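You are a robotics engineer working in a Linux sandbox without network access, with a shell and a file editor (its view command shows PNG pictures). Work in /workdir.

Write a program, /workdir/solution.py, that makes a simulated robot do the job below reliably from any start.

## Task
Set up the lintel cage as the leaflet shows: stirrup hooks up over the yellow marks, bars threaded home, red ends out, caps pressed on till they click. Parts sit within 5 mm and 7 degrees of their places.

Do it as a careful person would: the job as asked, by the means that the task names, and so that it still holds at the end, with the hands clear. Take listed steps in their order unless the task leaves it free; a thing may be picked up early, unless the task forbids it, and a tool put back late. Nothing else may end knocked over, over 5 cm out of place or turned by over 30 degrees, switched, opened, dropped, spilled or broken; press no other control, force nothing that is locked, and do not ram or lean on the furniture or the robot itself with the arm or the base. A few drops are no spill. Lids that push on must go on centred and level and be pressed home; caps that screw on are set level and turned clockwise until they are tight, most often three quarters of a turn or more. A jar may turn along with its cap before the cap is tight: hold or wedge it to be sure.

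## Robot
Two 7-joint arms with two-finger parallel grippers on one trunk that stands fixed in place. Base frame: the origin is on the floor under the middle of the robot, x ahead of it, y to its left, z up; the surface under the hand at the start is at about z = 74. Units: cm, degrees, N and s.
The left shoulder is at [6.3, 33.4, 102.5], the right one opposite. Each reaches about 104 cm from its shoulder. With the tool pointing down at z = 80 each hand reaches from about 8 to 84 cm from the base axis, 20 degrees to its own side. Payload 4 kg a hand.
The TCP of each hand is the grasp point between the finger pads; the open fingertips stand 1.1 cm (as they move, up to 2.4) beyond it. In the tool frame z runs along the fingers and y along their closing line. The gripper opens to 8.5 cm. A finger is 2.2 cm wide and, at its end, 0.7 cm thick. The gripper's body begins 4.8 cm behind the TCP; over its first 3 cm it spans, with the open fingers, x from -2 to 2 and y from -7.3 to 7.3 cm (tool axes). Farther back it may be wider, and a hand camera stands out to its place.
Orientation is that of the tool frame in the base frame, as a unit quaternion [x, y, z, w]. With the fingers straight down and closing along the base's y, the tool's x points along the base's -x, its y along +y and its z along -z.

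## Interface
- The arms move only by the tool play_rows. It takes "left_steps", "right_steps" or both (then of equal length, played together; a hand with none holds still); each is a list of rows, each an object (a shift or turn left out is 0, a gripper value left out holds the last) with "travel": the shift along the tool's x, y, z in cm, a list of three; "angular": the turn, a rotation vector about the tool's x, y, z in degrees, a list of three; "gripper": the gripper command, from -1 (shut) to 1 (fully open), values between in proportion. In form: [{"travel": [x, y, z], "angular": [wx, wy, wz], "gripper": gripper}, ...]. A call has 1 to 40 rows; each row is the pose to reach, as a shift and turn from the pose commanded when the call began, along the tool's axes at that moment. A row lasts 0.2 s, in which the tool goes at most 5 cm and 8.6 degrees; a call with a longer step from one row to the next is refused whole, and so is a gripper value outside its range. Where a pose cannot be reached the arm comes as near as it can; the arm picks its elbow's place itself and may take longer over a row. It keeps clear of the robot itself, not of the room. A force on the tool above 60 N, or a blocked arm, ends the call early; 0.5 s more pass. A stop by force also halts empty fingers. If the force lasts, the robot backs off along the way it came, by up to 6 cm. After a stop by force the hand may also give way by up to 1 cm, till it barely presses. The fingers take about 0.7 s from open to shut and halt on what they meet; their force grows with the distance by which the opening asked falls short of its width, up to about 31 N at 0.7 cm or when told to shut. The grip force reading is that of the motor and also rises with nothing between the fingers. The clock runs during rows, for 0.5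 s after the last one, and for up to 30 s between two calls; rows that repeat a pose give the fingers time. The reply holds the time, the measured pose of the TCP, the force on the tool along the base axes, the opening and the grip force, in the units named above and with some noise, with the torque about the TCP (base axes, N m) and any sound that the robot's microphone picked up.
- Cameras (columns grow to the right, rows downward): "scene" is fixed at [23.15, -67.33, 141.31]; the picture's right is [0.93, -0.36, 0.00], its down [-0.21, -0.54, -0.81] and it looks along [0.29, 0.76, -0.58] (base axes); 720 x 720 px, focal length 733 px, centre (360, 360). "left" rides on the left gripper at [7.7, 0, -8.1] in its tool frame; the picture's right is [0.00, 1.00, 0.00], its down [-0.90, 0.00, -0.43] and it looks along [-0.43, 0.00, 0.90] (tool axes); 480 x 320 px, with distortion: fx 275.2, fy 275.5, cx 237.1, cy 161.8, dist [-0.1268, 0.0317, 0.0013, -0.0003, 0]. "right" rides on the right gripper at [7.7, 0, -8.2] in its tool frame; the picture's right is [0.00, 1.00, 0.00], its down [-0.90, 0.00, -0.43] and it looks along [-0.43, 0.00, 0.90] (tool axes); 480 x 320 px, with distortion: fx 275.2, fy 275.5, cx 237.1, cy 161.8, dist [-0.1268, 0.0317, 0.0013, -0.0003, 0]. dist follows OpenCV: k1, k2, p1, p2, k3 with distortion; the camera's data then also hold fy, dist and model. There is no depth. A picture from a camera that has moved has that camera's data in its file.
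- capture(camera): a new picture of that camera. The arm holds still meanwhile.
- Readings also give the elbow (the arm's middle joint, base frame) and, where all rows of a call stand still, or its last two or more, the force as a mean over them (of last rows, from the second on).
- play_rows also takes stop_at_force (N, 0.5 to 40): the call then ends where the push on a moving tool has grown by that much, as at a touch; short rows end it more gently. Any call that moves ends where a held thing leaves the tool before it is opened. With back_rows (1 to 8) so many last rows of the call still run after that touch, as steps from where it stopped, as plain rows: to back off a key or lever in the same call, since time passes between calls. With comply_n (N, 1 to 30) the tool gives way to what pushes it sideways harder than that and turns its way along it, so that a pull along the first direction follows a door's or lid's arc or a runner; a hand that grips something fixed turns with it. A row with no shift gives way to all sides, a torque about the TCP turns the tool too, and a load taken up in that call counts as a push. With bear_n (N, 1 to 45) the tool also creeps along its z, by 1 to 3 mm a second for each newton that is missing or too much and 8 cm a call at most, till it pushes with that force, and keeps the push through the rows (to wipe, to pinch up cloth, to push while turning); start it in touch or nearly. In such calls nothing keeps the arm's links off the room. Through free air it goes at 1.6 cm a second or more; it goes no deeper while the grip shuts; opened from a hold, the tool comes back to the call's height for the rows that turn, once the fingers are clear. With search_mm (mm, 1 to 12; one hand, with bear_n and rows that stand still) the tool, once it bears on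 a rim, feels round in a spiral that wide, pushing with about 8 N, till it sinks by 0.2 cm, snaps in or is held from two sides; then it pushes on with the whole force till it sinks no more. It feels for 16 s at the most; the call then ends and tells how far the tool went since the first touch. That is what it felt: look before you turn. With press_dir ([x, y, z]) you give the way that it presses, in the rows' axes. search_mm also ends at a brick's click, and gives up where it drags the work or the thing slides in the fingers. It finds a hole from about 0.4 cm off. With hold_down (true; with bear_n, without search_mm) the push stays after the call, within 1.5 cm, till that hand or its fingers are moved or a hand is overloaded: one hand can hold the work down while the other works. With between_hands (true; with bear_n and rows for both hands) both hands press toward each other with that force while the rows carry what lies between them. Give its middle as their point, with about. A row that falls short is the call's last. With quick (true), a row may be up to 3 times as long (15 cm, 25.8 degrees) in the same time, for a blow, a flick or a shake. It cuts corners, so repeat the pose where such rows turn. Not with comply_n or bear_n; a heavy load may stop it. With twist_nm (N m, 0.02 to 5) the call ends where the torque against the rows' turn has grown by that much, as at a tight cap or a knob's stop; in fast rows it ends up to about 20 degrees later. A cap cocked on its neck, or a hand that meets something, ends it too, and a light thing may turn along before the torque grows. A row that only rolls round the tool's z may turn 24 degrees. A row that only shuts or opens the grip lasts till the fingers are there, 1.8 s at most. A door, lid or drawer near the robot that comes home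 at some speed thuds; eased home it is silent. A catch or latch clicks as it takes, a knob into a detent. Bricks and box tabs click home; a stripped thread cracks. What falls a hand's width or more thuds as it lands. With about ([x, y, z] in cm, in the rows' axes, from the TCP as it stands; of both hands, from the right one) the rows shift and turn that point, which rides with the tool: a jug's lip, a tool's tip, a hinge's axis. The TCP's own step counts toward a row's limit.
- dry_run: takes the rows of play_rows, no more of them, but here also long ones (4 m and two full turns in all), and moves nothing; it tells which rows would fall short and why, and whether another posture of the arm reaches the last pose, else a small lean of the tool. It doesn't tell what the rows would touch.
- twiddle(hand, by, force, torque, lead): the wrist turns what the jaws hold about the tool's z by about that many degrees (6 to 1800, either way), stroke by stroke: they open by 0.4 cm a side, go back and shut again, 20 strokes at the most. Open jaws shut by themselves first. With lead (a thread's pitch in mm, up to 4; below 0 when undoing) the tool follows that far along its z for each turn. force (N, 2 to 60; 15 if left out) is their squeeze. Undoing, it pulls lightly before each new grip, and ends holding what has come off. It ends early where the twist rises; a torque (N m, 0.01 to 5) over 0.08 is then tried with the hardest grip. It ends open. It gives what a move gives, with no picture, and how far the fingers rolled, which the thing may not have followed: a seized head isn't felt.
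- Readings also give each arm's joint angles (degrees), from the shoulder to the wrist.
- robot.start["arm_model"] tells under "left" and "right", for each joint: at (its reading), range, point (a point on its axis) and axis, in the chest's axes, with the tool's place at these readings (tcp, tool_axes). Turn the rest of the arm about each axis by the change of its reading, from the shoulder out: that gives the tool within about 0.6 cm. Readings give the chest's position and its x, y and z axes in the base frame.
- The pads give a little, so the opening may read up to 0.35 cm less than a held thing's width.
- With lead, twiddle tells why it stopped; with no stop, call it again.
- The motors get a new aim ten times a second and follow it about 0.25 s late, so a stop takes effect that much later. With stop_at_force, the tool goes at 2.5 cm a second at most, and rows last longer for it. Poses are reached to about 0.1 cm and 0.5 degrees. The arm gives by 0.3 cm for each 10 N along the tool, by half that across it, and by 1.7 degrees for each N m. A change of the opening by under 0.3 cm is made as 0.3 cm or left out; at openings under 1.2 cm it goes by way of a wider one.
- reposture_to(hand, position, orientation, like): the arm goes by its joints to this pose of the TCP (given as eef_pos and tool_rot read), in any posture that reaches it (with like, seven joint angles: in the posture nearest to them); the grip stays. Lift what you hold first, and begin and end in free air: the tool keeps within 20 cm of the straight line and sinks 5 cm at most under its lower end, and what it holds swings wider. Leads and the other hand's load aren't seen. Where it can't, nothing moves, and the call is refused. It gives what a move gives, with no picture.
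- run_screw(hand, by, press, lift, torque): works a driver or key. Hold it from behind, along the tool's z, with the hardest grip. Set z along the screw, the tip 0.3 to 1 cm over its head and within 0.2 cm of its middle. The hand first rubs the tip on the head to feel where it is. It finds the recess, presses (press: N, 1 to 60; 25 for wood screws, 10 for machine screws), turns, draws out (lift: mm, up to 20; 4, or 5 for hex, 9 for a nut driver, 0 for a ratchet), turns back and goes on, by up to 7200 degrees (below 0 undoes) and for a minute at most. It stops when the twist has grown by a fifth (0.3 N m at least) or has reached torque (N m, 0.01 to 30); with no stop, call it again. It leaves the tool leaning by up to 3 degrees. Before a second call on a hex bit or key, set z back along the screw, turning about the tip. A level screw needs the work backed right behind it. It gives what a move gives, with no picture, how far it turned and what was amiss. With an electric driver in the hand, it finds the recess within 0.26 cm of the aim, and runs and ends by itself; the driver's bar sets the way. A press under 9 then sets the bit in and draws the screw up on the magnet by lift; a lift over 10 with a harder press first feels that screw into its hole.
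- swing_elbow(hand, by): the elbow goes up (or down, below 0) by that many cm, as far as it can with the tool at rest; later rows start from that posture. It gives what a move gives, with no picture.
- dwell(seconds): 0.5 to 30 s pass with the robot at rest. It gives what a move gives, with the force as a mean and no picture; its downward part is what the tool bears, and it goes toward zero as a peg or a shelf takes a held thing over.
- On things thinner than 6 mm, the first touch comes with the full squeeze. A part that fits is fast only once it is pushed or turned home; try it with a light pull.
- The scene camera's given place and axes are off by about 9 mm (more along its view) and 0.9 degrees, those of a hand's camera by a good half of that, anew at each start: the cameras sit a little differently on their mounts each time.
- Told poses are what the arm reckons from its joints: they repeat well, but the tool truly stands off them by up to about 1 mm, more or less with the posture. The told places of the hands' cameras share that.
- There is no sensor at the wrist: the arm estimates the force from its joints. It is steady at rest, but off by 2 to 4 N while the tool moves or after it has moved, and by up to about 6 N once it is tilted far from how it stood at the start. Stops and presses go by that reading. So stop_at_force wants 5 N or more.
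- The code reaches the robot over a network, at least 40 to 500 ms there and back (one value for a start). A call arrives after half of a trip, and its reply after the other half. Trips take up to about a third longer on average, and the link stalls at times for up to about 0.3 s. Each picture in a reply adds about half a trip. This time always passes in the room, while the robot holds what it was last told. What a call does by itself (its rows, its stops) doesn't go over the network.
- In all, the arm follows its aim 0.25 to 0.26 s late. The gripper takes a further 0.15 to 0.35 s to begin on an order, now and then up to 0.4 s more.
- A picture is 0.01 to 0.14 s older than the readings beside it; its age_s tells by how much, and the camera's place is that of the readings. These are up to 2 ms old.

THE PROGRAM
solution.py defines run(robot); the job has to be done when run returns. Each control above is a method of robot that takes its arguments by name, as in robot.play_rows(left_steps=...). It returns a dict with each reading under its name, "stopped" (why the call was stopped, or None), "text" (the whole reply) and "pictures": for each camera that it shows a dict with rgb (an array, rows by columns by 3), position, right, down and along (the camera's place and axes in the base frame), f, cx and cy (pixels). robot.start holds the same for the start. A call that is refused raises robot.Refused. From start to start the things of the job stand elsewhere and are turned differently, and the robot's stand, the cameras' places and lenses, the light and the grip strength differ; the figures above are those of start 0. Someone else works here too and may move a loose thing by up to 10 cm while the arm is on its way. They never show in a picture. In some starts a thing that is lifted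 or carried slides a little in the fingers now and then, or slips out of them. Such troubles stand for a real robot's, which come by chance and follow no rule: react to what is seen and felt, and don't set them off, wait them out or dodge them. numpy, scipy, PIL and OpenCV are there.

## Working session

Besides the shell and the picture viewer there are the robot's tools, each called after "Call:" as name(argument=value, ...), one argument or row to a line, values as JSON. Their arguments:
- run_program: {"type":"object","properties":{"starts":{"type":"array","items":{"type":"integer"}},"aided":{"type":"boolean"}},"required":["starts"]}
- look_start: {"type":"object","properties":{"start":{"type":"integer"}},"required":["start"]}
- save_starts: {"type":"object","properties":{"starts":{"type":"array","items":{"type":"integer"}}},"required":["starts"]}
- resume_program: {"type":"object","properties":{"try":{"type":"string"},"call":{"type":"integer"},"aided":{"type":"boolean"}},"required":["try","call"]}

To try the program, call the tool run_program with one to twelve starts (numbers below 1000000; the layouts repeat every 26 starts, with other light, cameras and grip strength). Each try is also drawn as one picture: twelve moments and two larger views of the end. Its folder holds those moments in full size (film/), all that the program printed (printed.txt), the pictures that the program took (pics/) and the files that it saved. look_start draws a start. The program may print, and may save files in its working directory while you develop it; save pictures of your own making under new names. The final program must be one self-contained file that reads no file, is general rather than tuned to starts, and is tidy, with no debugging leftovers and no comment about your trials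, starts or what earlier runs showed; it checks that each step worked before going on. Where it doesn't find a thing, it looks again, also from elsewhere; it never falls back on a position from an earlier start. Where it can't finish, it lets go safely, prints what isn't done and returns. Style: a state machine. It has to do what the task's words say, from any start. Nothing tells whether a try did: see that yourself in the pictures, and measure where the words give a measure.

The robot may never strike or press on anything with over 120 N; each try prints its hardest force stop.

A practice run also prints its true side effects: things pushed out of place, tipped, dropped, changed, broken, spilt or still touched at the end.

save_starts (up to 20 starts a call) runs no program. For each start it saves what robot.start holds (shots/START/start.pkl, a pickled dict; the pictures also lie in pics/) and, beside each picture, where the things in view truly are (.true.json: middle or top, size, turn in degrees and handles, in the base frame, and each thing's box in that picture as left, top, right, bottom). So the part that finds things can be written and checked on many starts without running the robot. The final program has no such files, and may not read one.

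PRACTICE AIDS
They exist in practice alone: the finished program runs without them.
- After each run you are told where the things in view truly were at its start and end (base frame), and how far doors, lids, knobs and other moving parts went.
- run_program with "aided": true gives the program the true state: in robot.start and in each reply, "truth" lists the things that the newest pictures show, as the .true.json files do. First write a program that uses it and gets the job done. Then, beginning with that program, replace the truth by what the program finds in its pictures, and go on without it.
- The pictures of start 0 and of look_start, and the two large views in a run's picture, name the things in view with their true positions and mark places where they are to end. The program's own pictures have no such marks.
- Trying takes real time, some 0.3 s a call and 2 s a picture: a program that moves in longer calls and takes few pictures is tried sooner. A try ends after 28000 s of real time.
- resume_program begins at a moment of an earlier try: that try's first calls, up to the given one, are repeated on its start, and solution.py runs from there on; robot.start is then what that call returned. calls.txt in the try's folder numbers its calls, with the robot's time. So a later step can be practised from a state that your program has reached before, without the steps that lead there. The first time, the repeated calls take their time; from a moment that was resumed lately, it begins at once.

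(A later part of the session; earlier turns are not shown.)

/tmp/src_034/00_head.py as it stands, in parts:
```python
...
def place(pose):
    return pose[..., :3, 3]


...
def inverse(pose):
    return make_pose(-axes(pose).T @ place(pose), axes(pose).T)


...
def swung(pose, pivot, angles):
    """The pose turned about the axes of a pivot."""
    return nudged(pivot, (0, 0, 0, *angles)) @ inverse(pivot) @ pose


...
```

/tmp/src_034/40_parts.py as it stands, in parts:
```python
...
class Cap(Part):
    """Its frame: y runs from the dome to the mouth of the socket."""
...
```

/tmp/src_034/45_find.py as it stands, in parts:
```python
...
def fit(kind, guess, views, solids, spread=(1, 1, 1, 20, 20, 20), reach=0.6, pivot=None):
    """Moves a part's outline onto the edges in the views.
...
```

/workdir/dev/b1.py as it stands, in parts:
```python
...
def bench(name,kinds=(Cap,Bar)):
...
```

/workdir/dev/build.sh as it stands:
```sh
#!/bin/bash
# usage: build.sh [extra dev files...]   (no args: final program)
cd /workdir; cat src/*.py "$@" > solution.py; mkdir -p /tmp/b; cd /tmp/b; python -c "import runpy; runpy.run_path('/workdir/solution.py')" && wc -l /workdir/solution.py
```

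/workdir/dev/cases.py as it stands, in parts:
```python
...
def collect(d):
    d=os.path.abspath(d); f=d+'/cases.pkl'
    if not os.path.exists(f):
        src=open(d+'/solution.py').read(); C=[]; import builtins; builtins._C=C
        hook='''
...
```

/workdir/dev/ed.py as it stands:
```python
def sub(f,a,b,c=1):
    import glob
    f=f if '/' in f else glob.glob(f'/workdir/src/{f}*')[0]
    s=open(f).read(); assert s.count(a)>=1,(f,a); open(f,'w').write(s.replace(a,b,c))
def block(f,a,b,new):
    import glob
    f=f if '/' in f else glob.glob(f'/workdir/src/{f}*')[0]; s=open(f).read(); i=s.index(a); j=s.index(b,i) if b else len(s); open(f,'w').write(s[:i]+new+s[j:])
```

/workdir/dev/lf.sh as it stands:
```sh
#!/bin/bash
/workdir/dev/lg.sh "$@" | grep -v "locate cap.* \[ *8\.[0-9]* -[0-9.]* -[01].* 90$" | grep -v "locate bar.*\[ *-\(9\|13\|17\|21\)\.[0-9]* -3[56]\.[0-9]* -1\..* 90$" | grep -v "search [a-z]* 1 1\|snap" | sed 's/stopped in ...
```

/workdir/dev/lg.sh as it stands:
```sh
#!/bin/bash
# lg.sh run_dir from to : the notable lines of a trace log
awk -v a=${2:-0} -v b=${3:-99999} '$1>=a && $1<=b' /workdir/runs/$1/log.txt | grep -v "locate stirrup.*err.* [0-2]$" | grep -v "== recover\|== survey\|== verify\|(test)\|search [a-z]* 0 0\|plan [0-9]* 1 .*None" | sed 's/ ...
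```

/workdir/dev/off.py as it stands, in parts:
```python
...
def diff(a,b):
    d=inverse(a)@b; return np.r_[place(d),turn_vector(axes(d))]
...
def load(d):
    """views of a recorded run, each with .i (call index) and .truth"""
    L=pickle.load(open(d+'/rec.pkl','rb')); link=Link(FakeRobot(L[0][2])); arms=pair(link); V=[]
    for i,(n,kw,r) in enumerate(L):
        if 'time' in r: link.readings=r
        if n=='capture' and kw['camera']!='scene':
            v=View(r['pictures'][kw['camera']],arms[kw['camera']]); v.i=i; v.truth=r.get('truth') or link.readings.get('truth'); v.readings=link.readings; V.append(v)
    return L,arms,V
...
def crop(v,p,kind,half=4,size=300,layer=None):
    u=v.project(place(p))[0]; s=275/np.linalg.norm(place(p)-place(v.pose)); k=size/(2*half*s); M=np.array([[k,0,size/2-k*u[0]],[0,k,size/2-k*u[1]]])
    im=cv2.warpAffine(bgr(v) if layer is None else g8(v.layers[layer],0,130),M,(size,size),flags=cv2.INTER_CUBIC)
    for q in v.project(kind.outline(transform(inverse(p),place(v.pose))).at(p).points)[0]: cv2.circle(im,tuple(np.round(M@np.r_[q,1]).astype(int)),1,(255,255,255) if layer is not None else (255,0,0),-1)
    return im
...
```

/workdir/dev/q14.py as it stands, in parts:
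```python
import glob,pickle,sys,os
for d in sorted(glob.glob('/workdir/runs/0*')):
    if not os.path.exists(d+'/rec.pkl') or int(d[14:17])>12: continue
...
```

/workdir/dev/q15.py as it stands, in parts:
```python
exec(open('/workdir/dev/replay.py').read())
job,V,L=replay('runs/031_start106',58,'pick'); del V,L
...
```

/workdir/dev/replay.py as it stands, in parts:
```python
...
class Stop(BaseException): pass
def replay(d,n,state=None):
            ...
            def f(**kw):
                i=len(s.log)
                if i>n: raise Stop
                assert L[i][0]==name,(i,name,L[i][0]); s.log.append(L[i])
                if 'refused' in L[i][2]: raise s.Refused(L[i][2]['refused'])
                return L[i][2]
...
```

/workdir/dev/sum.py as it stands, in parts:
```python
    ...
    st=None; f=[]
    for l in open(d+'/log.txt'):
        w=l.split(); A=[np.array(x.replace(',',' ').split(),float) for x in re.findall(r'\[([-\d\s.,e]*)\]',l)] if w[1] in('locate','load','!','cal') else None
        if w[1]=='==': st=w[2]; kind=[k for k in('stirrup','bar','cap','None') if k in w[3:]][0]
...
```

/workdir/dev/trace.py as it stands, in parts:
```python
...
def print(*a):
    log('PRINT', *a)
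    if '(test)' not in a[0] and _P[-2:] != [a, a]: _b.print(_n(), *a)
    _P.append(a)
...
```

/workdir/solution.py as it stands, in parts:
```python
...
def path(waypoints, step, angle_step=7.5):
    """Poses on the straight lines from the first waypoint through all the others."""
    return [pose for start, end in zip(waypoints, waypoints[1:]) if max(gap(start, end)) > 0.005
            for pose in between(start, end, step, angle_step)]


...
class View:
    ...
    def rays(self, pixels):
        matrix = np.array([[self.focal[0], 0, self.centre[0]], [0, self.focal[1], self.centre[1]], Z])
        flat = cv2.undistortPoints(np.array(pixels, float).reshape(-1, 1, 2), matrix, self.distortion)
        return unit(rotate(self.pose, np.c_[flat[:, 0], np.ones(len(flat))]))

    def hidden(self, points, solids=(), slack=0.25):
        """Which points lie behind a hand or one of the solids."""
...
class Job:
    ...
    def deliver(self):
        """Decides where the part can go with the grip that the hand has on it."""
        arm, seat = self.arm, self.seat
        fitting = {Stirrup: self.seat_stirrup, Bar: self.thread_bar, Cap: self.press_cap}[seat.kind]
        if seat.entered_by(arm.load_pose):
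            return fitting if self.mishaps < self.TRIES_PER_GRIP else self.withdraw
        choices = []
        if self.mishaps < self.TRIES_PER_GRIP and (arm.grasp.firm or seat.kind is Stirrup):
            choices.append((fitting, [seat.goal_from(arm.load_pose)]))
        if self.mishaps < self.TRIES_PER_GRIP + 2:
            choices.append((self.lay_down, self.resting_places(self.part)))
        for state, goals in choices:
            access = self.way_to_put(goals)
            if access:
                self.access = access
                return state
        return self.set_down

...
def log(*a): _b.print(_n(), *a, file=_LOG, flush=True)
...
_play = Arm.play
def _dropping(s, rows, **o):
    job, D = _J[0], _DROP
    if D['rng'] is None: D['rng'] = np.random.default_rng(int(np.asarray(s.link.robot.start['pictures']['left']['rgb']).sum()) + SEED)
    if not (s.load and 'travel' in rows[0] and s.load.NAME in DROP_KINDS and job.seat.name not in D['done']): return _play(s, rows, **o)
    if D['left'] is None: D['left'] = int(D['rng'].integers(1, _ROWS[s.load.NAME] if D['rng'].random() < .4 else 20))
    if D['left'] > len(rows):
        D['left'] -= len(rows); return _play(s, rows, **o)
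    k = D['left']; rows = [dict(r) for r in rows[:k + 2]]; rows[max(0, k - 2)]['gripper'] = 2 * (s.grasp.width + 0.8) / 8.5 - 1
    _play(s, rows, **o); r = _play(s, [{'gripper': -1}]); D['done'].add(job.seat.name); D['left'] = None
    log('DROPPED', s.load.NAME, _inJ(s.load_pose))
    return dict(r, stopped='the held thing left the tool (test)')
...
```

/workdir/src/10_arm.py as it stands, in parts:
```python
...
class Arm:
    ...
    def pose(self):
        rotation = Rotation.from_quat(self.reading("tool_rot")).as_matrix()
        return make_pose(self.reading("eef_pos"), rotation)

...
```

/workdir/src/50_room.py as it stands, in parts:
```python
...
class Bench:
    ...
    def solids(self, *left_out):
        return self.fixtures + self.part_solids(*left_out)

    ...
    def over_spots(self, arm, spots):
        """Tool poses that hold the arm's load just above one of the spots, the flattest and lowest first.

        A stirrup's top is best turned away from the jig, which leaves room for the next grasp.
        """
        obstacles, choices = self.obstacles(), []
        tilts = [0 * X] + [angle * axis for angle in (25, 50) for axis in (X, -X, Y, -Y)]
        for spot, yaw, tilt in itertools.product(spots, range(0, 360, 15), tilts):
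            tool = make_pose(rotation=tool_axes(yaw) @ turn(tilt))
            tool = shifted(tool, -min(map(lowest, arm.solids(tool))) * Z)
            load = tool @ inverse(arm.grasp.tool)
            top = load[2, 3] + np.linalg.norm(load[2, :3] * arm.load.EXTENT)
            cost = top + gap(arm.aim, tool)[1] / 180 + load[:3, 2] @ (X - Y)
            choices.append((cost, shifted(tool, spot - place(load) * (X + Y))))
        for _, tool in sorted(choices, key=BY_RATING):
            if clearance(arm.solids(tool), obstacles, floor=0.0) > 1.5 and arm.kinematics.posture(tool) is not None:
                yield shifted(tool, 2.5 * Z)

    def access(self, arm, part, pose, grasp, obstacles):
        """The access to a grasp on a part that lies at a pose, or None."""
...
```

Call:
run_program(
  starts=[138,141,144,150,155],
  aided=true,
)

```text
start 138: the program ran to its end; ended at 1321 s after 621 calls; force stops 0; side effects: none; picture: runs/040_start138/film.png
truly, at the start (base frame, cm): lintel stirrup middle [45.7, 40.9, 80.3], turned -94.0 degrees; lintel stirrup middle [45.3, 35.9, 80.3], turned -94.0 degrees; lintel stirrup middle [45.0, 30.9, 80.3], turned -94.0 degrees; lintel stirrup middle [44.6, 25.9, 80.3], turned -94.0 degrees; lintel stirrup middle [44.2, 20.9, 80.3], turned -94.0 degrees; red-ended bar middle [38.1, -7.6, 76.1], turned 176.0 degrees; red-ended bar middle [41.9, -7.9, 76.1], turned -4.0 degrees; red-ended bar middle [45.9, -8.2, 76.1], turned -4.0 degrees; red-ended bar middle [50.0, -8.5, 76.1], turned 176.0 degrees; mushroom cap middle [68.4, -2.9, 76.4], turned 171.0 degrees; mushroom cap middle [67.8, -10.6, 76.4], turned 171.0 degrees; mushroom cap middle [67.2, -18.4, 76.4], turned 171.0 degrees; mushroom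 cap middle [66.6, -26.2, 76.4], turned 171.0 degrees
truly, at the end (base frame, cm): lintel stirrup middle [45.3, 35.9, 80.3], turned -94.0 degrees; lintel stirrup middle [45.0, 30.9, 80.3], turned -94.0 degrees; lintel stirrup middle [44.6, 25.9, 80.3], turned -94.0 degrees; lintel stirrup middle [44.2, 20.9, 80.3], turned -94.0 degrees; red-ended bar middle [38.1, -7.6, 76.1], turned 176.0 degrees; red-ended bar middle [41.9, -7.9, 76.1], turned -4.0 degrees; red-ended bar middle [58.9, 24.2, 78.8], turned -4.0 degrees; red-ended bar middle [65.1, 23.7, 78.8], turned -4.0 degrees; mushroom cap middle [68.4, -2.9, 76.4], turned 171.0 degrees; mushroom cap middle [67.8, -10.6, 76.4], turned 171.0 degrees; mushroom cap middle [58.7, -17.1, 75.9], turned -70.0 degrees; mushroom cap middle [63.7, 4.9, 78.8], turned 175.0 degrees
343 pick: the cap is no longer where it was
621 Not done: lower near cap, upper far bar, upper near bar, upper far cap, upper near cap

start 141: the program ran to its end; ended at 1485 s after 721 calls; force stops 0; side effects: none; picture: runs/040_start141/film.png
truly, at the start (base frame, cm): lintel stirrup middle [55.3, 31.2, 80.3], turned -96.0 degrees; lintel stirrup middle [54.8, 26.2, 80.3], turned -96.0 degrees; lintel stirrup middle [54.3, 21.2, 80.3], turned -96.0 degrees; lintel stirrup middle [53.8, 16.2, 80.3], turned -96.0 degrees; lintel stirrup middle [53.4, 11.3, 80.3], turned -96.0 degrees; red-ended bar middle [46.7, -17.1, 76.1], turned 174.0 degrees; red-ended bar middle [50.5, -17.5, 76.1], turned -6.0 degrees; red-ended bar middle [54.4, -17.9, 76.1], turned -6.0 degrees; red-ended bar middle [58.6, -18.3, 76.1], turned 174.0 degrees; mushroom cap middle [77.1, -13.0, 76.4], turned 170.0 degrees; mushroom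 cap middle [76.4, -20.8, 76.4], turned 170.0 degrees; mushroom cap middle [75.6, -28.5, 76.4], turned 170.0 degrees; mushroom cap middle [74.8, -36.3, 76.4], turned 170.0 degrees
truly, at the end (base frame, cm): lintel stirrup middle [55.3, 31.2, 80.3], turned -96.0 degrees; lintel stirrup middle [54.8, 26.2, 80.3], turned -96.0 degrees; lintel stirrup middle [54.3, 21.2, 80.3], turned -96.0 degrees; lintel stirrup middle [53.8, 16.2, 80.3], turned -96.0 degrees; lintel stirrup middle [53.4, 11.3, 80.3], turned -96.0 degrees; red-ended bar middle [68.1, 14.3, 87.0], turned 174.0 degrees; red-ended bar middle [74.3, 13.6, 87.0], turned -6.0 degrees; red-ended bar middle [68.1, 14.3, 78.8], turned -6.0 degrees; red-ended bar middle [74.3, 13.6, 78.8], turned 174.0 degrees; mushroom cap middle [66.2, -4.5, 87.0], turned 174.0 degrees; mushroom cap middle [72.5, -5.2, 87.0], turned 174.0 degrees; mushroom cap middle [66.2, -4.5, 78.8], turned 174.0 degrees; mushroom cap middle [72.5, -5.2, 78.8], turned -6.0 degrees
286 press_cap: the cap does not show where the fingers should hold it
288 press_cap: the cap does not show where the fingers should hold it
292 lay_down: the cap does not show where the fingers should hold it
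294 lay_down: the cap does not show where the fingers should hold it
302 set_down: stopped in row 7 (right hand): the held thing left the tool
659 lift: the cap does not show where the fingers should hold it
666 lay_down: the cap has shifted too far in the fingers
721 The cage is set up.

start 144: the program ran to its end; ended at 1596 s after 784 calls; force stops 0; side effects: none; picture: runs/040_start144/film.png
truly, at the start (base frame, cm): lintel stirrup middle [46.8, 38.3, 80.3], turned -88.0 degrees; lintel stirrup middle [46.9, 33.3, 80.3], turned -88.0 degrees; lintel stirrup middle [47.1, 28.3, 80.3], turned -88.0 degrees; lintel stirrup middle [47.2, 23.3, 80.3], turned -88.0 degrees; lintel stirrup middle [47.3, 18.3, 80.3], turned -88.0 degrees; red-ended bar middle [44.2, -10.7, 76.1], turned -178.0 degrees; red-ended bar middle [48.0, -10.6, 76.1], turned 2.0 degrees; red-ended bar middle [52.0, -10.5, 76.1], turned 2.0 degrees; red-ended bar middle [56.2, -10.4, 76.1], turned -178.0 degrees; mushroom cap middle [73.9, -2.9, 76.4], turned 177.0 degrees; mushroom cap middle [74.1, -10.7, 76.4], turned 177.0 degrees; mushroom cap middle [74.3, -18.4, 76.4], turned 177.0 degrees; mushroom cap middle [74.6, -26.2, 76.4], turned 177.0 degrees
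truly, at the end (base frame, cm): lintel stirrup middle [46.8, 38.3, 80.3], turned -88.0 degrees; lintel stirrup middle [46.9, 33.3, 80.3], turned -88.0 degrees; lintel stirrup middle [47.1, 28.3, 80.3], turned -88.0 degrees; lintel stirrup middle [47.2, 23.3, 80.3], turned -88.0 degrees; lintel stirrup middle [47.3, 18.3, 80.3], turned -88.0 degrees; red-ended bar middle [61.7, 25.2, 88.3], turned 165.0 degrees; red-ended bar middle [67.8, 23.2, 87.0], turned 2.0 degrees; red-ended bar middle [61.6, 23.1, 78.8], turned 2.0 degrees; red-ended bar middle [67.8, 23.2, 78.8], turned -178.0 degrees; mushroom cap middle [73.9, -2.9, 76.4], turned 177.0 degrees; mushroom cap middle [62.1, 4.2, 78.8], turned -179.0 degrees; mushroom cap middle [74.3, -18.4, 76.4], turned 177.0 degrees; mushroom cap middle [68.3, 4.3, 78.8], turned -179.0 degrees
518 verify: the upper near bar does not sit in its place
564 verify: the upper near bar does not sit in its place
784 Not done: upper near bar, upper far cap, upper near cap

start 150: the program ran to its end; ended at 2011 s after 915 calls; force stops 0; side effects: none; picture: runs/040_start150/film.png
truly, at the start (base frame, cm): lintel stirrup middle [39.1, 30.5, 80.3], turned -89.0 degrees; lintel stirrup middle [39.2, 25.5, 80.3], turned -89.0 degrees; lintel stirrup middle [39.2, 20.5, 80.3], turned -89.0 degrees; lintel stirrup middle [39.3, 15.5, 80.3], turned -89.0 degrees; lintel stirrup middle [39.3, 10.5, 80.3], turned -89.0 degrees; red-ended bar middle [35.7, -18.4, 76.1], turned -179.0 degrees; red-ended bar middle [39.5, -18.4, 76.1], turned 1.0 degrees; red-ended bar middle [43.5, -18.3, 76.1], turned 1.0 degrees; red-ended bar middle [47.7, -18.3, 76.1], turned -179.0 degrees; mushroom cap middle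 [65.5, -11.1, 76.4], turned 176.0 degrees; mushroom cap middle [65.6, -18.9, 76.4], turned 176.0 degrees; mushroom cap middle [65.7, -26.7, 76.4], turned 176.0 degrees; mushroom cap middle [65.8, -34.5, 76.4], turned 176.0 degrees
truly, at the end (base frame, cm): lintel stirrup middle [39.1, 30.5, 80.3], turned -89.0 degrees; lintel stirrup middle [39.2, 25.5, 80.3], turned -89.0 degrees; lintel stirrup middle [39.2, 20.5, 80.3], turned -89.0 degrees; lintel stirrup middle [39.3, 15.5, 80.3], turned -89.0 degrees; lintel stirrup middle [39.3, 10.5, 80.3], turned -89.0 degrees; red-ended bar middle [53.6, 15.1, 87.0], turned -179.0 degrees; red-ended bar middle [59.9, 15.1, 87.0], turned 1.0 degrees; red-ended bar middle [53.6, 15.1, 78.8], turned 1.0 degrees; red-ended bar middle [59.9, 15.1, 78.8], turned -179.0 degrees; mushroom cap middle [53.8, -3.8, 87.0], turned 1.0 degrees; mushroom cap middle [60.1, -3.7, 78.8], turned 1.0 degrees; mushroom cap middle [60.1, -3.7, 87.0], turned 1.0 degrees; mushroom cap middle [53.8, -3.8, 78.8], turned 1.0 degrees
102 thread_bar: the bar is not in the fingers
136 verify: the lower far bar does not sit in its place
257 lift: the cap does not show where the fingers should hold it
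274 lay_down: the right arm cannot change its posture
286 lay_down: the right arm cannot change its posture
447 lay_down: the cap does not go all the way down
459 lay_down: the cap has shifted too far in the fingers
915 The cage is set up.

start 155: the program ran to its end; ended at 1543 s after 765 calls; force stops 0; side effects: none; picture: runs/040_start155/film.png
truly, at the start (base frame, cm): lintel stirrup middle [36.8, 42.6, 80.3], turned -87.0 degrees; lintel stirrup middle [37.0, 37.6, 80.3], turned -87.0 degrees; lintel stirrup middle [37.2, 32.6, 80.3], turned -87.0 degrees; lintel stirrup middle [37.5, 27.6, 80.3], turned -87.0 degrees; lintel stirrup middle [37.7, 22.6, 80.3], turned -87.0 degrees; red-ended bar middle [35.2, -6.4, 76.1], turned -177.0 degrees; red-ended bar middle [39.0, -6.2, 76.1], turned 3.0 degrees; red-ended bar middle [43.0, -6.0, 76.1], turned 3.0 degrees; red-ended bar middle [47.2, -5.8, 76.1], turned -177.0 degrees; mushroom cap middle [64.7, 2.1, 76.4], turned 179.0 degrees; mushroom cap middle [65.1, -5.7, 76.4], turned 179.0 degrees; mushroom cap middle [65.5, -13.5, 76.4], turned 179.0 degrees; mushroom cap middle [65.8, -21.3, 76.4], turned 179.0 degrees
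truly, at the end (base frame, cm): lintel stirrup middle [36.8, 42.6, 80.3], turned -87.0 degrees; lintel stirrup middle [37.0, 37.6, 80.3], turned -87.0 degrees; lintel stirrup middle [37.2, 32.6, 80.3], turned -87.0 degrees; lintel stirrup middle [37.5, 27.6, 80.3], turned -87.0 degrees; lintel stirrup middle [37.7, 22.6, 80.3], turned -87.0 degrees; red-ended bar middle [51.8, 27.7, 87.0], turned -177.0 degrees; red-ended bar middle [58.1, 28.0, 87.0], turned -177.0 degrees; red-ended bar middle [51.9, 27.4, 78.8], turned 3.0 degrees; red-ended bar middle [58.1, 28.0, 78.8], turned -177.0 degrees; mushroom cap middle [52.7, 8.9, 87.0], turned -177.0 degrees; mushroom cap middle [59.0, 9.2, 87.0], turned -177.0 degrees; mushroom cap middle [52.8, 8.6, 78.8], turned -177.0 degrees; mushroom cap middle [59.0, 9.2, 78.8], turned -177.0 degrees
276 press_cap: stopped in row 3 (right hand): the held thing left the tool
333 pick: the cap is no longer where it was
334 recover: out of the right arm's reach
367 lay_down: the cap has shifted too far in the fingers
658 lift: the cap does not show where the fingers should hold it
744 verify: the upper near cap does not sit in its place
765 The cage is set up.
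```

```bash
cd /workdir && dev/lf.sh 040_start138 290 470 | grep -v "plan.*None\|search" | cut -c1-120 | head -48; echo; dev/lf.sh 040_start144 485 640 | grep -v "plan.*None\|search\|locate cap" | cut -c1-120 | head -50
```

```text
293 == pick lower far cap
298 == press_cap lower far cap
305 load [0.89] 1 change [-0.07 -0.02 -0.04 0.39 0.01 0.14] err [ 0.04 0.02 -0.02] 90
309 let go [ 3.05 -21.64 1.32 -0.97 0.78 -0.95] F [ 1.26 -3.31 -1.6 ] err [ 0. -0.01 -0.1 ] 90
315 locate cap [0.9] [ 3.11 -21.65 1.26 -0.55 -0.01 -1.28] err [-0.03 -0.04 -0.06] 90
315 == pick lower near cap
320 == press_cap lower near cap
323 DROPPED cap [ 2.58 -44.01 0.85 0.04 -0.2 -1.62]
341 locate cap [0.84] [ 2.2 -46.45 -1.55 49.27 -96.92 -111.03] err [ 0.03 -0.18 0.03] 180
341 plan 86 6 cpu 1.5 [2.9 1.91 4.05] [-0. 2.04 1.63] [ 0.48 -0.66 -0.57]
341 == pick lower near cap
343 locate cap [0.0] [ 2.2 -46.45 -1.55 49.27 -96.92 -111.03] err [1.57 7.06 0.02] 180
343 PRINT pick: the cap is no longer where it was
359 locate cap [0.89] [ 0.65 -53.55 -1.53 23.84 -112.13 -117.21] err [ 0.02 -0.04 0.04] 180
359 plan 86 6 cpu 0.7 [2.9 1.85 4.05] [-0. 2.04 1.63] [ 0.28 -0.8 -0.54]
359 == pick lower near cap
361 locate cap [0.91] [ 0.56 -53.57 -1.58 23.43 -112.38 -116.68] err [-0.06 -0.06 -0.01] 180
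364 == lift lower near cap
367 load [0.64] 23 change [-0.03 -0.16 0.09 12.2 1.86 -1.48] err [ 0.06 0.03 -0.15] 180
367 == set_down lower near cap
370 ! guard 10 F [ 0.3 1.5 -0.4]
370 let go [ -0.01 -43.96 -1.63 37.38 -108.68 -105.74] F [ 0.18 1.52 -0.4 ] err [ 0.01 0.07 -0.16] 172
386 locate cap [0.79] [ -0.13 -43.8 -1.61 53.14 -88.36 -97.04] err [-0. 0.04 -0.04] 180
386 plan 86 6 cpu 1.1 [2.9 1.89 4.05] [-0. 2.04 1.63] [ 0.56 -0.61 -0.56]
386 == pick lower near cap
390 locate cap [0.8] [ -0.16 -43.91 -1.55 53.12 -88.61 -96.78] err [-0.03 -0.07 0.03] 180
393 == lift lower near cap
397 load [0.64] 23 change [ 0.01 0. 0.17 13.73 -0.42 0.34] err [0.02 0.03 0.03] 177
397 == set_down lower near cap
400 ! guard 10 F [ 2. -1. -1.4]
400 let go [ -0.02 -43.99 -1.45 46.34 -102.37 -95.11] F [ 2.07 -0.84 -1.4 ] err [-0.01 0.04 0.02] 174
419 locate cap [0.83] [ -0.07 -43.98 -1.6 29.98 -110.16 -122.56] err [ 0.06 -0.14 -0.03] 180
419 plan 86 6 cpu 1.5 [2.9 1.76 4.05] [-0. 2.04 1.63] [ 0.4 -0.73 -0.56]
419 == pick lower near cap
423 locate cap [0.74] [ -0.21 -44.05 -1.59 29.81 -110.36 -122.29] err [-0.08 -0.21 -0.01] 180
426 == lift lower near cap
434 load [0.64] 23 change [ 0. 0.12 0.25 13.94 -0.2 0.15] err [-0.01 0.1 0.02] 173
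434 == set_down lower near cap
442 ! guard 9 F [0.8 1.2 0.7]
442 let go [ -0.02 -44.03 -1.45 34.68 -112.28 -103.87] F [0.7 1.26 0.7 ] err [-0.01 0.1 0.03] 174
458 locate cap [0.86] [ -0.03 -44. -1.57 75.71 -63.39 -71.34] err [ 0.1 -0.07 0. ] 180
458 plan 86 6 cpu 1.1 [2.9 1.74 4.05] [-0. 2.04 1.63] [ 0.53 -0.63 -0.57]
458 == pick lower near cap
462 locate cap [0.82] [ -0.1 -44.09 -1.59 75.47 -63.58 -71.1 ] err [ 0.03 -0.15 -0.01] 180
465 == lift lower near cap

489 == thread_bar upper near bar
494 load [0.86] 1 change [-0.01 -0.34 -0.1 0.66 0.01 0.05] err [-0.02 -0.16 -0.11] 90
498 let go [ -3.16 -15.99 9.56 -0.12 -0.01 0.2 ] F [-1.07 -2.47 -3.1 ] err [-0.05 -0.1 -0.07] 89
500 == pick upper near bar
502 locate bar [0.84] [ -3.21 -15.89 9.52 -0.25 0.01 0.17] err [-0.01 -0.1 0.1 ] 90
505 == thread_bar upper near bar
507 DROPPED bar [-3.22 -8.11 9.59 0.07 0.07 0.43]
507 == thread_bar upper near bar
512 load [0.61] 11 change [-0.38 -0.54 -0.47 -4.58 0.08 1.15] err [-0.42 1.24 0.15] 84
513 ! guard 15 F [-2.9 -2.2 0.8]
514 let go [-3.19 -3.35 9.58 0.19 0.22 -0.13] F [-5.14 -5.07 0.7 ] err [-0.38 1.24 0.46] 88
518 locate bar [0.23] [-3.19 -3.35 9.58 0.19 0.01 -0.13] err [0.22 1.22 1.36] 84
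518 PRINT verify: the upper near bar does not sit in its place
539 locate bar [0.66] [-3.39 -4.37 8.22 -6.41 -0.21 1.06] err [ 0.02 0.2 -0. ] 84
539 == pick upper near bar
541 locate bar [0.76] [-3.47 -4.3 8.14 -6.7 -0.2 1.34] err [-0.06 0.28 -0.08] 84
544 == thread_bar upper near bar
545 ! guard 5 F [-0.8 -2.6 1.5]
547 ! guard 8 F [-2.3 -2.4 2.7]
549 ! guard 7 F [-1.6 -2.4 -0.2]
551 ! guard 9 F [-2.4 -2.3 3.2]
553 ! guard 8 F [-2.3 -2.1 2.8]
555 ! guard 8 F [-1.7 -1.2 0.4]
558 let go [-3.16 -1.14 10.41 3.43 0.28 0.08] F [-2.57 -2.44 -8.1 ] err [-0.03 0.44 -0.31] 95
564 locate bar [0.8] [-3.22 -0.96 10.75 5.25 0.01 0.2 ] err [-0.1 0.52 0.04] 95
564 PRINT verify: the upper near bar does not sit in its place
599 locate bar [0.83] [-3.17 -1.27 10.79 4.47 -0.03 -0.03] err [-0.04 0.21 0.07] 95
599 == pick upper near bar
601 locate bar [0.81] [-3.21 -1.29 10.76 4.45 -0.03 0.11] err [-0.08 0.19 0.05] 95
604 == thread_bar upper near bar
606 let go [-3.1 -1.04 9.54 0.14 -0.08 0.06] F [-1.82 -4.45 -0.8 ] err [ 0.02 0.24 -1.17] 95
610 locate bar [0.74] [-3.25 -1.04 9.7 1.03 0.01 0.43] err [-0.13 0.24 -1.01] 95
610 PRINT verify: the upper near bar does not sit in its place
625 locate bar [0.69] [-3.22 -0.98 10.78 4.83 0.04 0.01] err [-0.1 0.3 0.06] 95
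625 == pick upper near bar
627 locate bar [0.85] [-3.19 -0.96 10.79 4.6 0.04 -0.03] err [-0.06 0.32 0.07] 95
630 == thread_bar upper near bar
632 let go [-3.05 -0.83 9.51 0.22 0.08 -0.24] F [-1.9 -3.65 -2.6 ] err [-0.03 0.25 -1.2 ] 95
636 locate bar [0.66] [-3.19 -0.82 9.67 1.18 0.01 0.19] err [-0.07 0.26 -1.04] 95
636 PRINT verify: the upper near bar does not sit in its place
```

```bash
cd /workdir && cat > /tmp/e.py <<'EOF'
exec(open('/workdir/dev/ed.py').read())
sub('50','''+ load[:3, 2] @ (X - Y)
''','''+ isinstance(arm.load, Stirrup) * load[:3, 2] @ (X - Y)
''')
EOF
python /tmp/e.py; cat > dev/q16.py <<'EOF'
exec(open('/workdir/dev/replay.py').read())
rows=[]
for d,n,st in (('040_start138',367,'set_down'),('040_start141',659,'recover'),('040_start150',257,'recover'),('040_start141',286,'recover')):
    job,V,L=replay('runs/'+d,n,st); arm=job.arm; views=V[-2:]
    t=min((t for t in L[n][2]['truth'] if 'cap' in t['name']),key=lambda t:np.linalg.norm(t['centre']-place(arm.pose)))
    prior=arm.pose@inverse(job.access.grasp.tool); rod=arm.pose@arm.grasp.rod
    print(d,n,t['tilt'],t['centre']-place(prior),'w',arm.opening,'prior axis',prior[:3,1])
    fits=[(s[0],*fit(Cap,swung(prior,rod,s),views,job.bench.solids(),(0.1,1,1,15,15,2),pivot=rod)) for s in Cap.SLIPS]
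    print([(s,round(float(sh),2),round(float(diff(prior,p)[3]))) for s,p,sh in fits[:9]])
    best=max(fits,key=lambda f:f[2]-abs(f[0])/300)[1]
    rows.append(np.hstack([crop(v,p,Cap,4,260) for p in (prior,best) for v in views])); del V,L
cv2.imwrite('v/s.png',np.vstack(rows))
EOF
timeout 570 python dev/q16.py
```

```text
040_start138 367 180 [-0.06  0.08 -0.  ] w 1.89 prior axis [ 0.01 -0.03  1.  ]
[(0, 0.36, 3), (-8, 0.36, -5), (8, 0.36, 7), (-16, 0.36, -13), (16, 0.64, 12), (-24, 0.32, -26), (24, 0.16, 25), (-32, 0.32, -33), (32, 0.12, 31)]
040_start141 659 179 [ 0.06 -0.   -0.15] w 1.87 prior axis [-0.   -0.02  1.  ]
[(0, 0.36, 1), (-8, 0.6, 1), (8, 0.44, 8), (-16, 0.31, -14), (16, 0.6, 17), (-24, 0.36, -23), (24, 0.24, 24), (-32, 0.12, -33), (32, 0.2, 30)]
040_start150 257 168 [0.36 0.16 0.05] w 1.87 prior axis [-0.08 -0.22  0.97]
[(0, 0.36, -1), (-8, 0.44, 3), (8, 0.36, 8), (-16, 0.52, 2), (16, 0.52, 14), (-24, 0.24, -24), (24, 0.6, 22), (-32, 0.2, -33), (32, 0.32, 28)]
040_start141 286 90 [-0.03  0.08 -1.64] w 3.6 prior axis [ 0.09  1.   -0.  ]
[(0, 0.17, -4), (-8, 0.18, -7), (8, 0.14, 9), (-16, 0.32, -19), (16, 0.15, 21), (-24, 0.34, -21), (24, 0.16, 22), (-32, 0.26, -30), (32, 0.15, 27)]
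```

View /workdir/v/s.png

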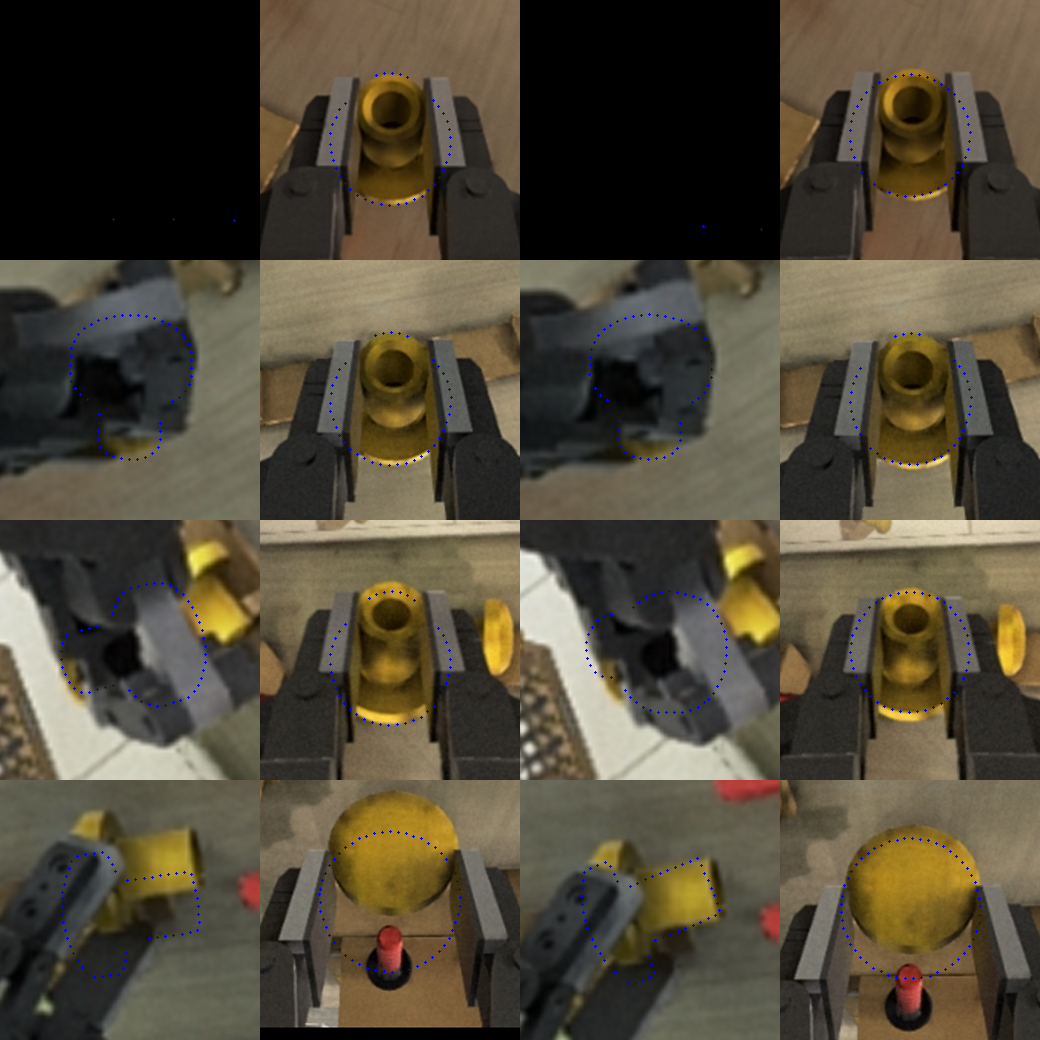

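```bash
cd /workdir && cat > dev/q17.py <<'EOF'
import glob,re,os,numpy as np,collections
np.set_printoptions(suppress=True, precision=2, linewidth=190)
N=collections.Counter()
for d in sorted(glob.glob('/workdir/runs/0*')):
    if not os.path.exists(d+'/log.txt') or '_dropping' in open(d+'/solution.py').read() or d[14:17]=='033': continue
    for l in open(d+'/log.txt'):
        w=l.split()
        if len(w)<3: continue
        if w[1]=='==': st=w[2]
        if 'does not show where' in l: print(d[14:],l.strip())
        if w[1]=='load' and st in('seat_stirrup','thread_bar','press_cap'):
            A=[np.array(x.replace(',',' ').split(),float) for x in re.findall(r'\[([-\d\s.,e]*)\]',l)]; c=A[1]; N[st]+=1
            if np.linalg.norm(c[:3]*(1,.4 if st=='thread_bar' else 1,1))>.42 or np.abs(c[3:]).max()>5: print(d[14:],w[0],st,A[0],c,A[2:])
print(N)
EOF
python dev/q17.py | cut -c1-170 | tail -40
```

```text
014_start5 89 seat_stirrup [0.83] [ 0.81 -0.05 -0.12 -0.22 -4.87 -0.48] [array([-0.21,  0.04, -0.05])]
014_start5 110 seat_stirrup [0.81] [ 0.56 -0.1   0.03 -0.63 -4.27  1.45] [array([-0.22, -0.08,  0.05])]
015_start17 255 press_cap [0.54 0.7  0.63 0.71 0.65 0.72 0.63 0.7  0.59] [ 0.09 -0.09 -0.05  8.41  0.03 -0.13] [array([-0.04,  0.19, -0.05])]
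015_start24 88 seat_stirrup [0.74 0.72 0.73 0.73 0.74 0.56 0.38 0.44 0.29] [ 0.47 -0.07 -0.03 -0.78 -4.81  0.93] [array([ 0.04,  0.02, -0.02])]
015_start24 242 press_cap [0.81] [-0.06  0.35 -0.25 -1.35 -0.09  0.05] [array([-0.18,  0.03,  0.03])]
015_start24 340 press_cap [0.84] [-0.09 -0.09  0.1  -6.21 -0.02 -0.  ] [array([-0.18,  0.02, -0.07])]
015_start3 220 press_cap [0.82] [-0.04 -0.02 -0.07  5.3  -0.05  0.18] [array([-0.09, -0.01,  0.03])]
015_start3 360 press_cap [0.87] [-0.03 -0.01 -0.22 -8.67 -0.07 -0.01] [array([-0.03,  0.03, -0.08])]
015_start3 373 press_cap [0.89] [-0.02  0.05 -0.14 -5.67 -0.07 -0.04] [array([-0.11, -0.04, -0.19])]
015_start5 131 seat_stirrup [0.76] [ 0.8  -0.18 -0.32 -1.54 -5.97  1.  ] [array([-0.05,  0.09, -0.07])]
015_start5 280 press_cap [0.81] [-0.06  0.05 -0.03  7.08  0.    0.21] [array([-0.09,  0.31, -0.07])]
015_start5 380 press_cap [0.74 0.75 0.75 0.72 0.76] [-0.07  0.02  0.    7.53  0.06  0.07] [array([-0.14,  0.22, -0.01])]
017_start0 334 thread_bar [0.66 0.67 0.67 0.2  0.29 0.22 0.31 0.14 0.19] [ 0.18 -0.04 -0.64 -2.43 -0.01 -0.57] [array([ 0.22,  0.02, -0.28])]
017_start10 292 thread_bar [0.53 0.27 0.55 0.26 0.2  0.21 0.24 0.21 0.22] [ 0.07 -0.13 -0.62 -2.38  0.01 -0.25] [array([ 0.1 , -0.14, -0.13])]
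017_start10 299 thread_bar [0.61 0.18 0.61 0.2  0.26 0.21 0.22 0.17 0.15] [ 0.06 -0.03 -0.54 -1.93 -0.   -0.23] [array([ 0.07, -0.14, -0.11])]
017_start12 302 thread_bar [0.52 0.23 0.52 0.23 0.4  0.18 0.25 0.19 0.17] [ 0.07 -0.08 -0.44 -1.81 -0.   -0.26] [array([ 0.1 , -0.16, -0.08])]
017_start12 344 thread_bar [0.59 0.28 0.59 0.25 0.34 0.22 0.33 0.18 0.22] [ 0.04  0.21 -0.41 -1.74 -0.01 -0.11] [array([0.  , 0.16, 0.01])]
017_start14 300 PRINT thread_bar: the bar does not show where the fingers should hold it
017_start2 126 seat_stirrup [0.85] [ 0.4  -0.08 -0.22 -0.87 -4.53 -1.21] [array([ 0.12,  0.25, -0.21])]
017_start6 339 thread_bar [0.57 0.24 0.56 0.29 0.3  0.23 0.15 0.13 0.17] [ 0.31 -0.36 -0.55 -2.46 -0.08 -0.83] [array([ 0.18,  0.31, -0.07])]
023_start5 75 seat_stirrup [0.72] [ 0.6  -0.02 -0.2   0.03 -7.53  0.71] [array([-0.23, -0.05, -0.01])]
023_start5 133 seat_stirrup [0.79] [ 0.46 -0.04 -0.21  0.11 -1.74  0.03] [array([-0.05,  0.09, -0.11])]
030_start106 138 seat_stirrup [0.86] [ 0.41 -0.14 -0.11 -1.19 -3.82  0.2 ] [array([-0.02, -0.  , -0.08])]
031_start111 239 press_cap [0.83] [ 0.04 -0.06 -0.04 -5.84 -0.04 -0.01] [array([-0.01,  0.06, -0.05])]
Counter({'thread_bar': 202, 'seat_stirrup': 191, 'press_cap': 163})
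```

```bash
cd /workdir && dev/build.sh && awk 'length>120{print FILENAME": "FNR": "length}' solution.py; grep -n "open(\|pickle\|truth\|import " solution.py; grep -n -i "start [0-9]\|trial\|earlier run\|debug\|TODO" solution.py; python - <<'EOF'
import ast,collections
src=open('/workdir/solution.py').read(); t=ast.parse(src)
use=collections.Counter()
for n in ast.walk(t):
    if isinstance(n,ast.Name) and isinstance(n.ctx,ast.Load): use[n.id]+=1
    if isinstance(n,ast.Attribute) and isinstance(n.ctx,ast.Load): use[n.attr]+=1
d=set()
for n in ast.walk(t):
    if isinstance(n,(ast.FunctionDef,ast.ClassDef)): d.add(n.name)
    if isinstance(n,ast.Name) and isinstance(n.ctx,ast.Store): d.add(n.id)
    if isinstance(n,ast.Attribute) and isinstance(n.ctx,ast.Store): d.add(n.attr)
    if isinstance(n,ast.alias): d.add(n.asname or n.name)
print('unused',[x for x in d if not use[x]])
import builtins
a={x.arg for n in ast.walk(t) if isinstance(n,ast.arguments) for x in n.args+n.kwonlyargs+[y for y in (n.vararg,n.kwarg) if y]}|{n.name for n in ast.walk(t) if isinstance(n,ast.ExceptHandler)}
print('undefined',{n.id for n in ast.walk(t) if isinstance(n,ast.Name) and n.id not in d|a and not hasattr(builtins,n.id)})
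EOF
diff /tmp/solution_034.py solution.py | grep "^>" | cut -c1-125
```

```text
1992 /workdir/solution.py
10:import itertools
11:from collections import namedtuple
12:from contextlib import suppress
13:from functools import cache, cached_property, partial
14:from operator import itemgetter
16:import cv2
17:import numpy as np
18:from scipy.ndimage import gaussian_filter1d
19:from scipy.spatial import cKDTree
20:from scipy.spatial.distance import cdist
21:from scipy.spatial.transform import Rotation
unused ['__init__', '_', 'rays']
undefined set()
>     SWIVEL, ELBOW = 2, 3
>         # The elbow's bend follows from the reach alone, so it needs less of a margin than the other joints.
>         self.limits[self.ELBOW, 1] += 5
>     def brushes(self, start, end):
>         """Whether the arm comes too near to the other one on its way from one posture to another."""
>         return min(map(self.elbow_room, np.linspace(start, end, 15))) < min(14.0, self.elbow_room(start) - 0.5)
> 
>         if len(waypoints) > 2 and (awkward or arm.brushes(arm.joints, reached)):
>         """Goes to a pose by way of a change of posture high above the bench.
> 
>         If need be, that change ends near the shoulder, and with the hand twisted to unwind the wrist.
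>         """
>         for twist, aloft in itertools.product((0, 70, -70), (above, near_shoulder)):
>                 up = self.route(arm, arm.aim, aloft(arm.aim))
>                 down = self.route(arm, nudged(aloft(goal), (0, 0, 0, 0, 0, twist)), goal)
>                 start, posture = kinematics.track(arm.joints, up), kinematics.track(joints, down[::-1])
>                 if posture is not None and not arm.brushes(arm.joints if start is None else start, posture):
>     def over_spots(self, arm, spots):
>         """Tool poses that hold the arm's load just above one of the spots, the flattest and lowest first.
> 
>         A stirrup's top is best turned away from the jig, which leaves room for the next grasp.
>         """
>             cost = top + gap(arm.aim, tool)[1] / 180 + isinstance(arm.load, Stirrup) * load[:3, 2] @ (X - Y)
>             choices.append((cost, shifted(tool, spot - place(load) * (X + Y))))
>                 yield shifted(tool, 2.5 * Z)
>     # In the jig's frame: where a camera goes relative to what it looks at, where idle hands wait
>     # and at what yaw, and where the bench is bare.
>     PARKING = {"left": (-16, 32, 32, 180), "right": (-16, -50, 32, 90)}
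>         """Takes a hand out of the way. If it is hemmed in, the hands first draw apart."""
>         def parked(hand):
>             *position, yaw = self.PARKING[hand.side]
>             return make_pose(transform(self.jig, position), tool_axes(yaw))
> 
>         def aside(hand):
>             return shifted(hand.aim, 12 * unit(place(parked(hand)) - place(hand.aim)))
> 
>         with suppress(NoWay):
>             return self.bench.travel(arm, parked(arm))
>         for hand, goal in ((arm, aside), (arm.other, aside), (arm.other, parked), (arm, aside)):
>             with suppress(NoWay):
>                 self.bench.travel(hand, goal(hand))
>                 return self.bench.travel(arm, parked(arm))
>         raise NoWay(f"the {arm.side} hand is hemmed in")
>         views = (self.look(arm.other, target, self.WATCH_FROM[kind], 1) or [arm.other.look()]) + [arm.look()]
>         spots = self.bare_spots() if self.mishaps < self.TRIES_PER_GRIP + 4 else []
>         for tool in itertools.islice(self.bench.over_spots(arm, spots), 0, 40, 4):
>             with suppress(NoWay):
>                 self.go(tool)
>                 break
```

```bash
cd /workdir && python - <<'EOF'
exec(open('/workdir/dev/ed.py').read())
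block('20','    def rays(self','    def hidden(self','')
EOF
dev/build.sh && cp solution.py /tmp/solution_041.py && rm -f runs/04*/rec.pkl
```

```text
1987 /workdir/solution.py
```

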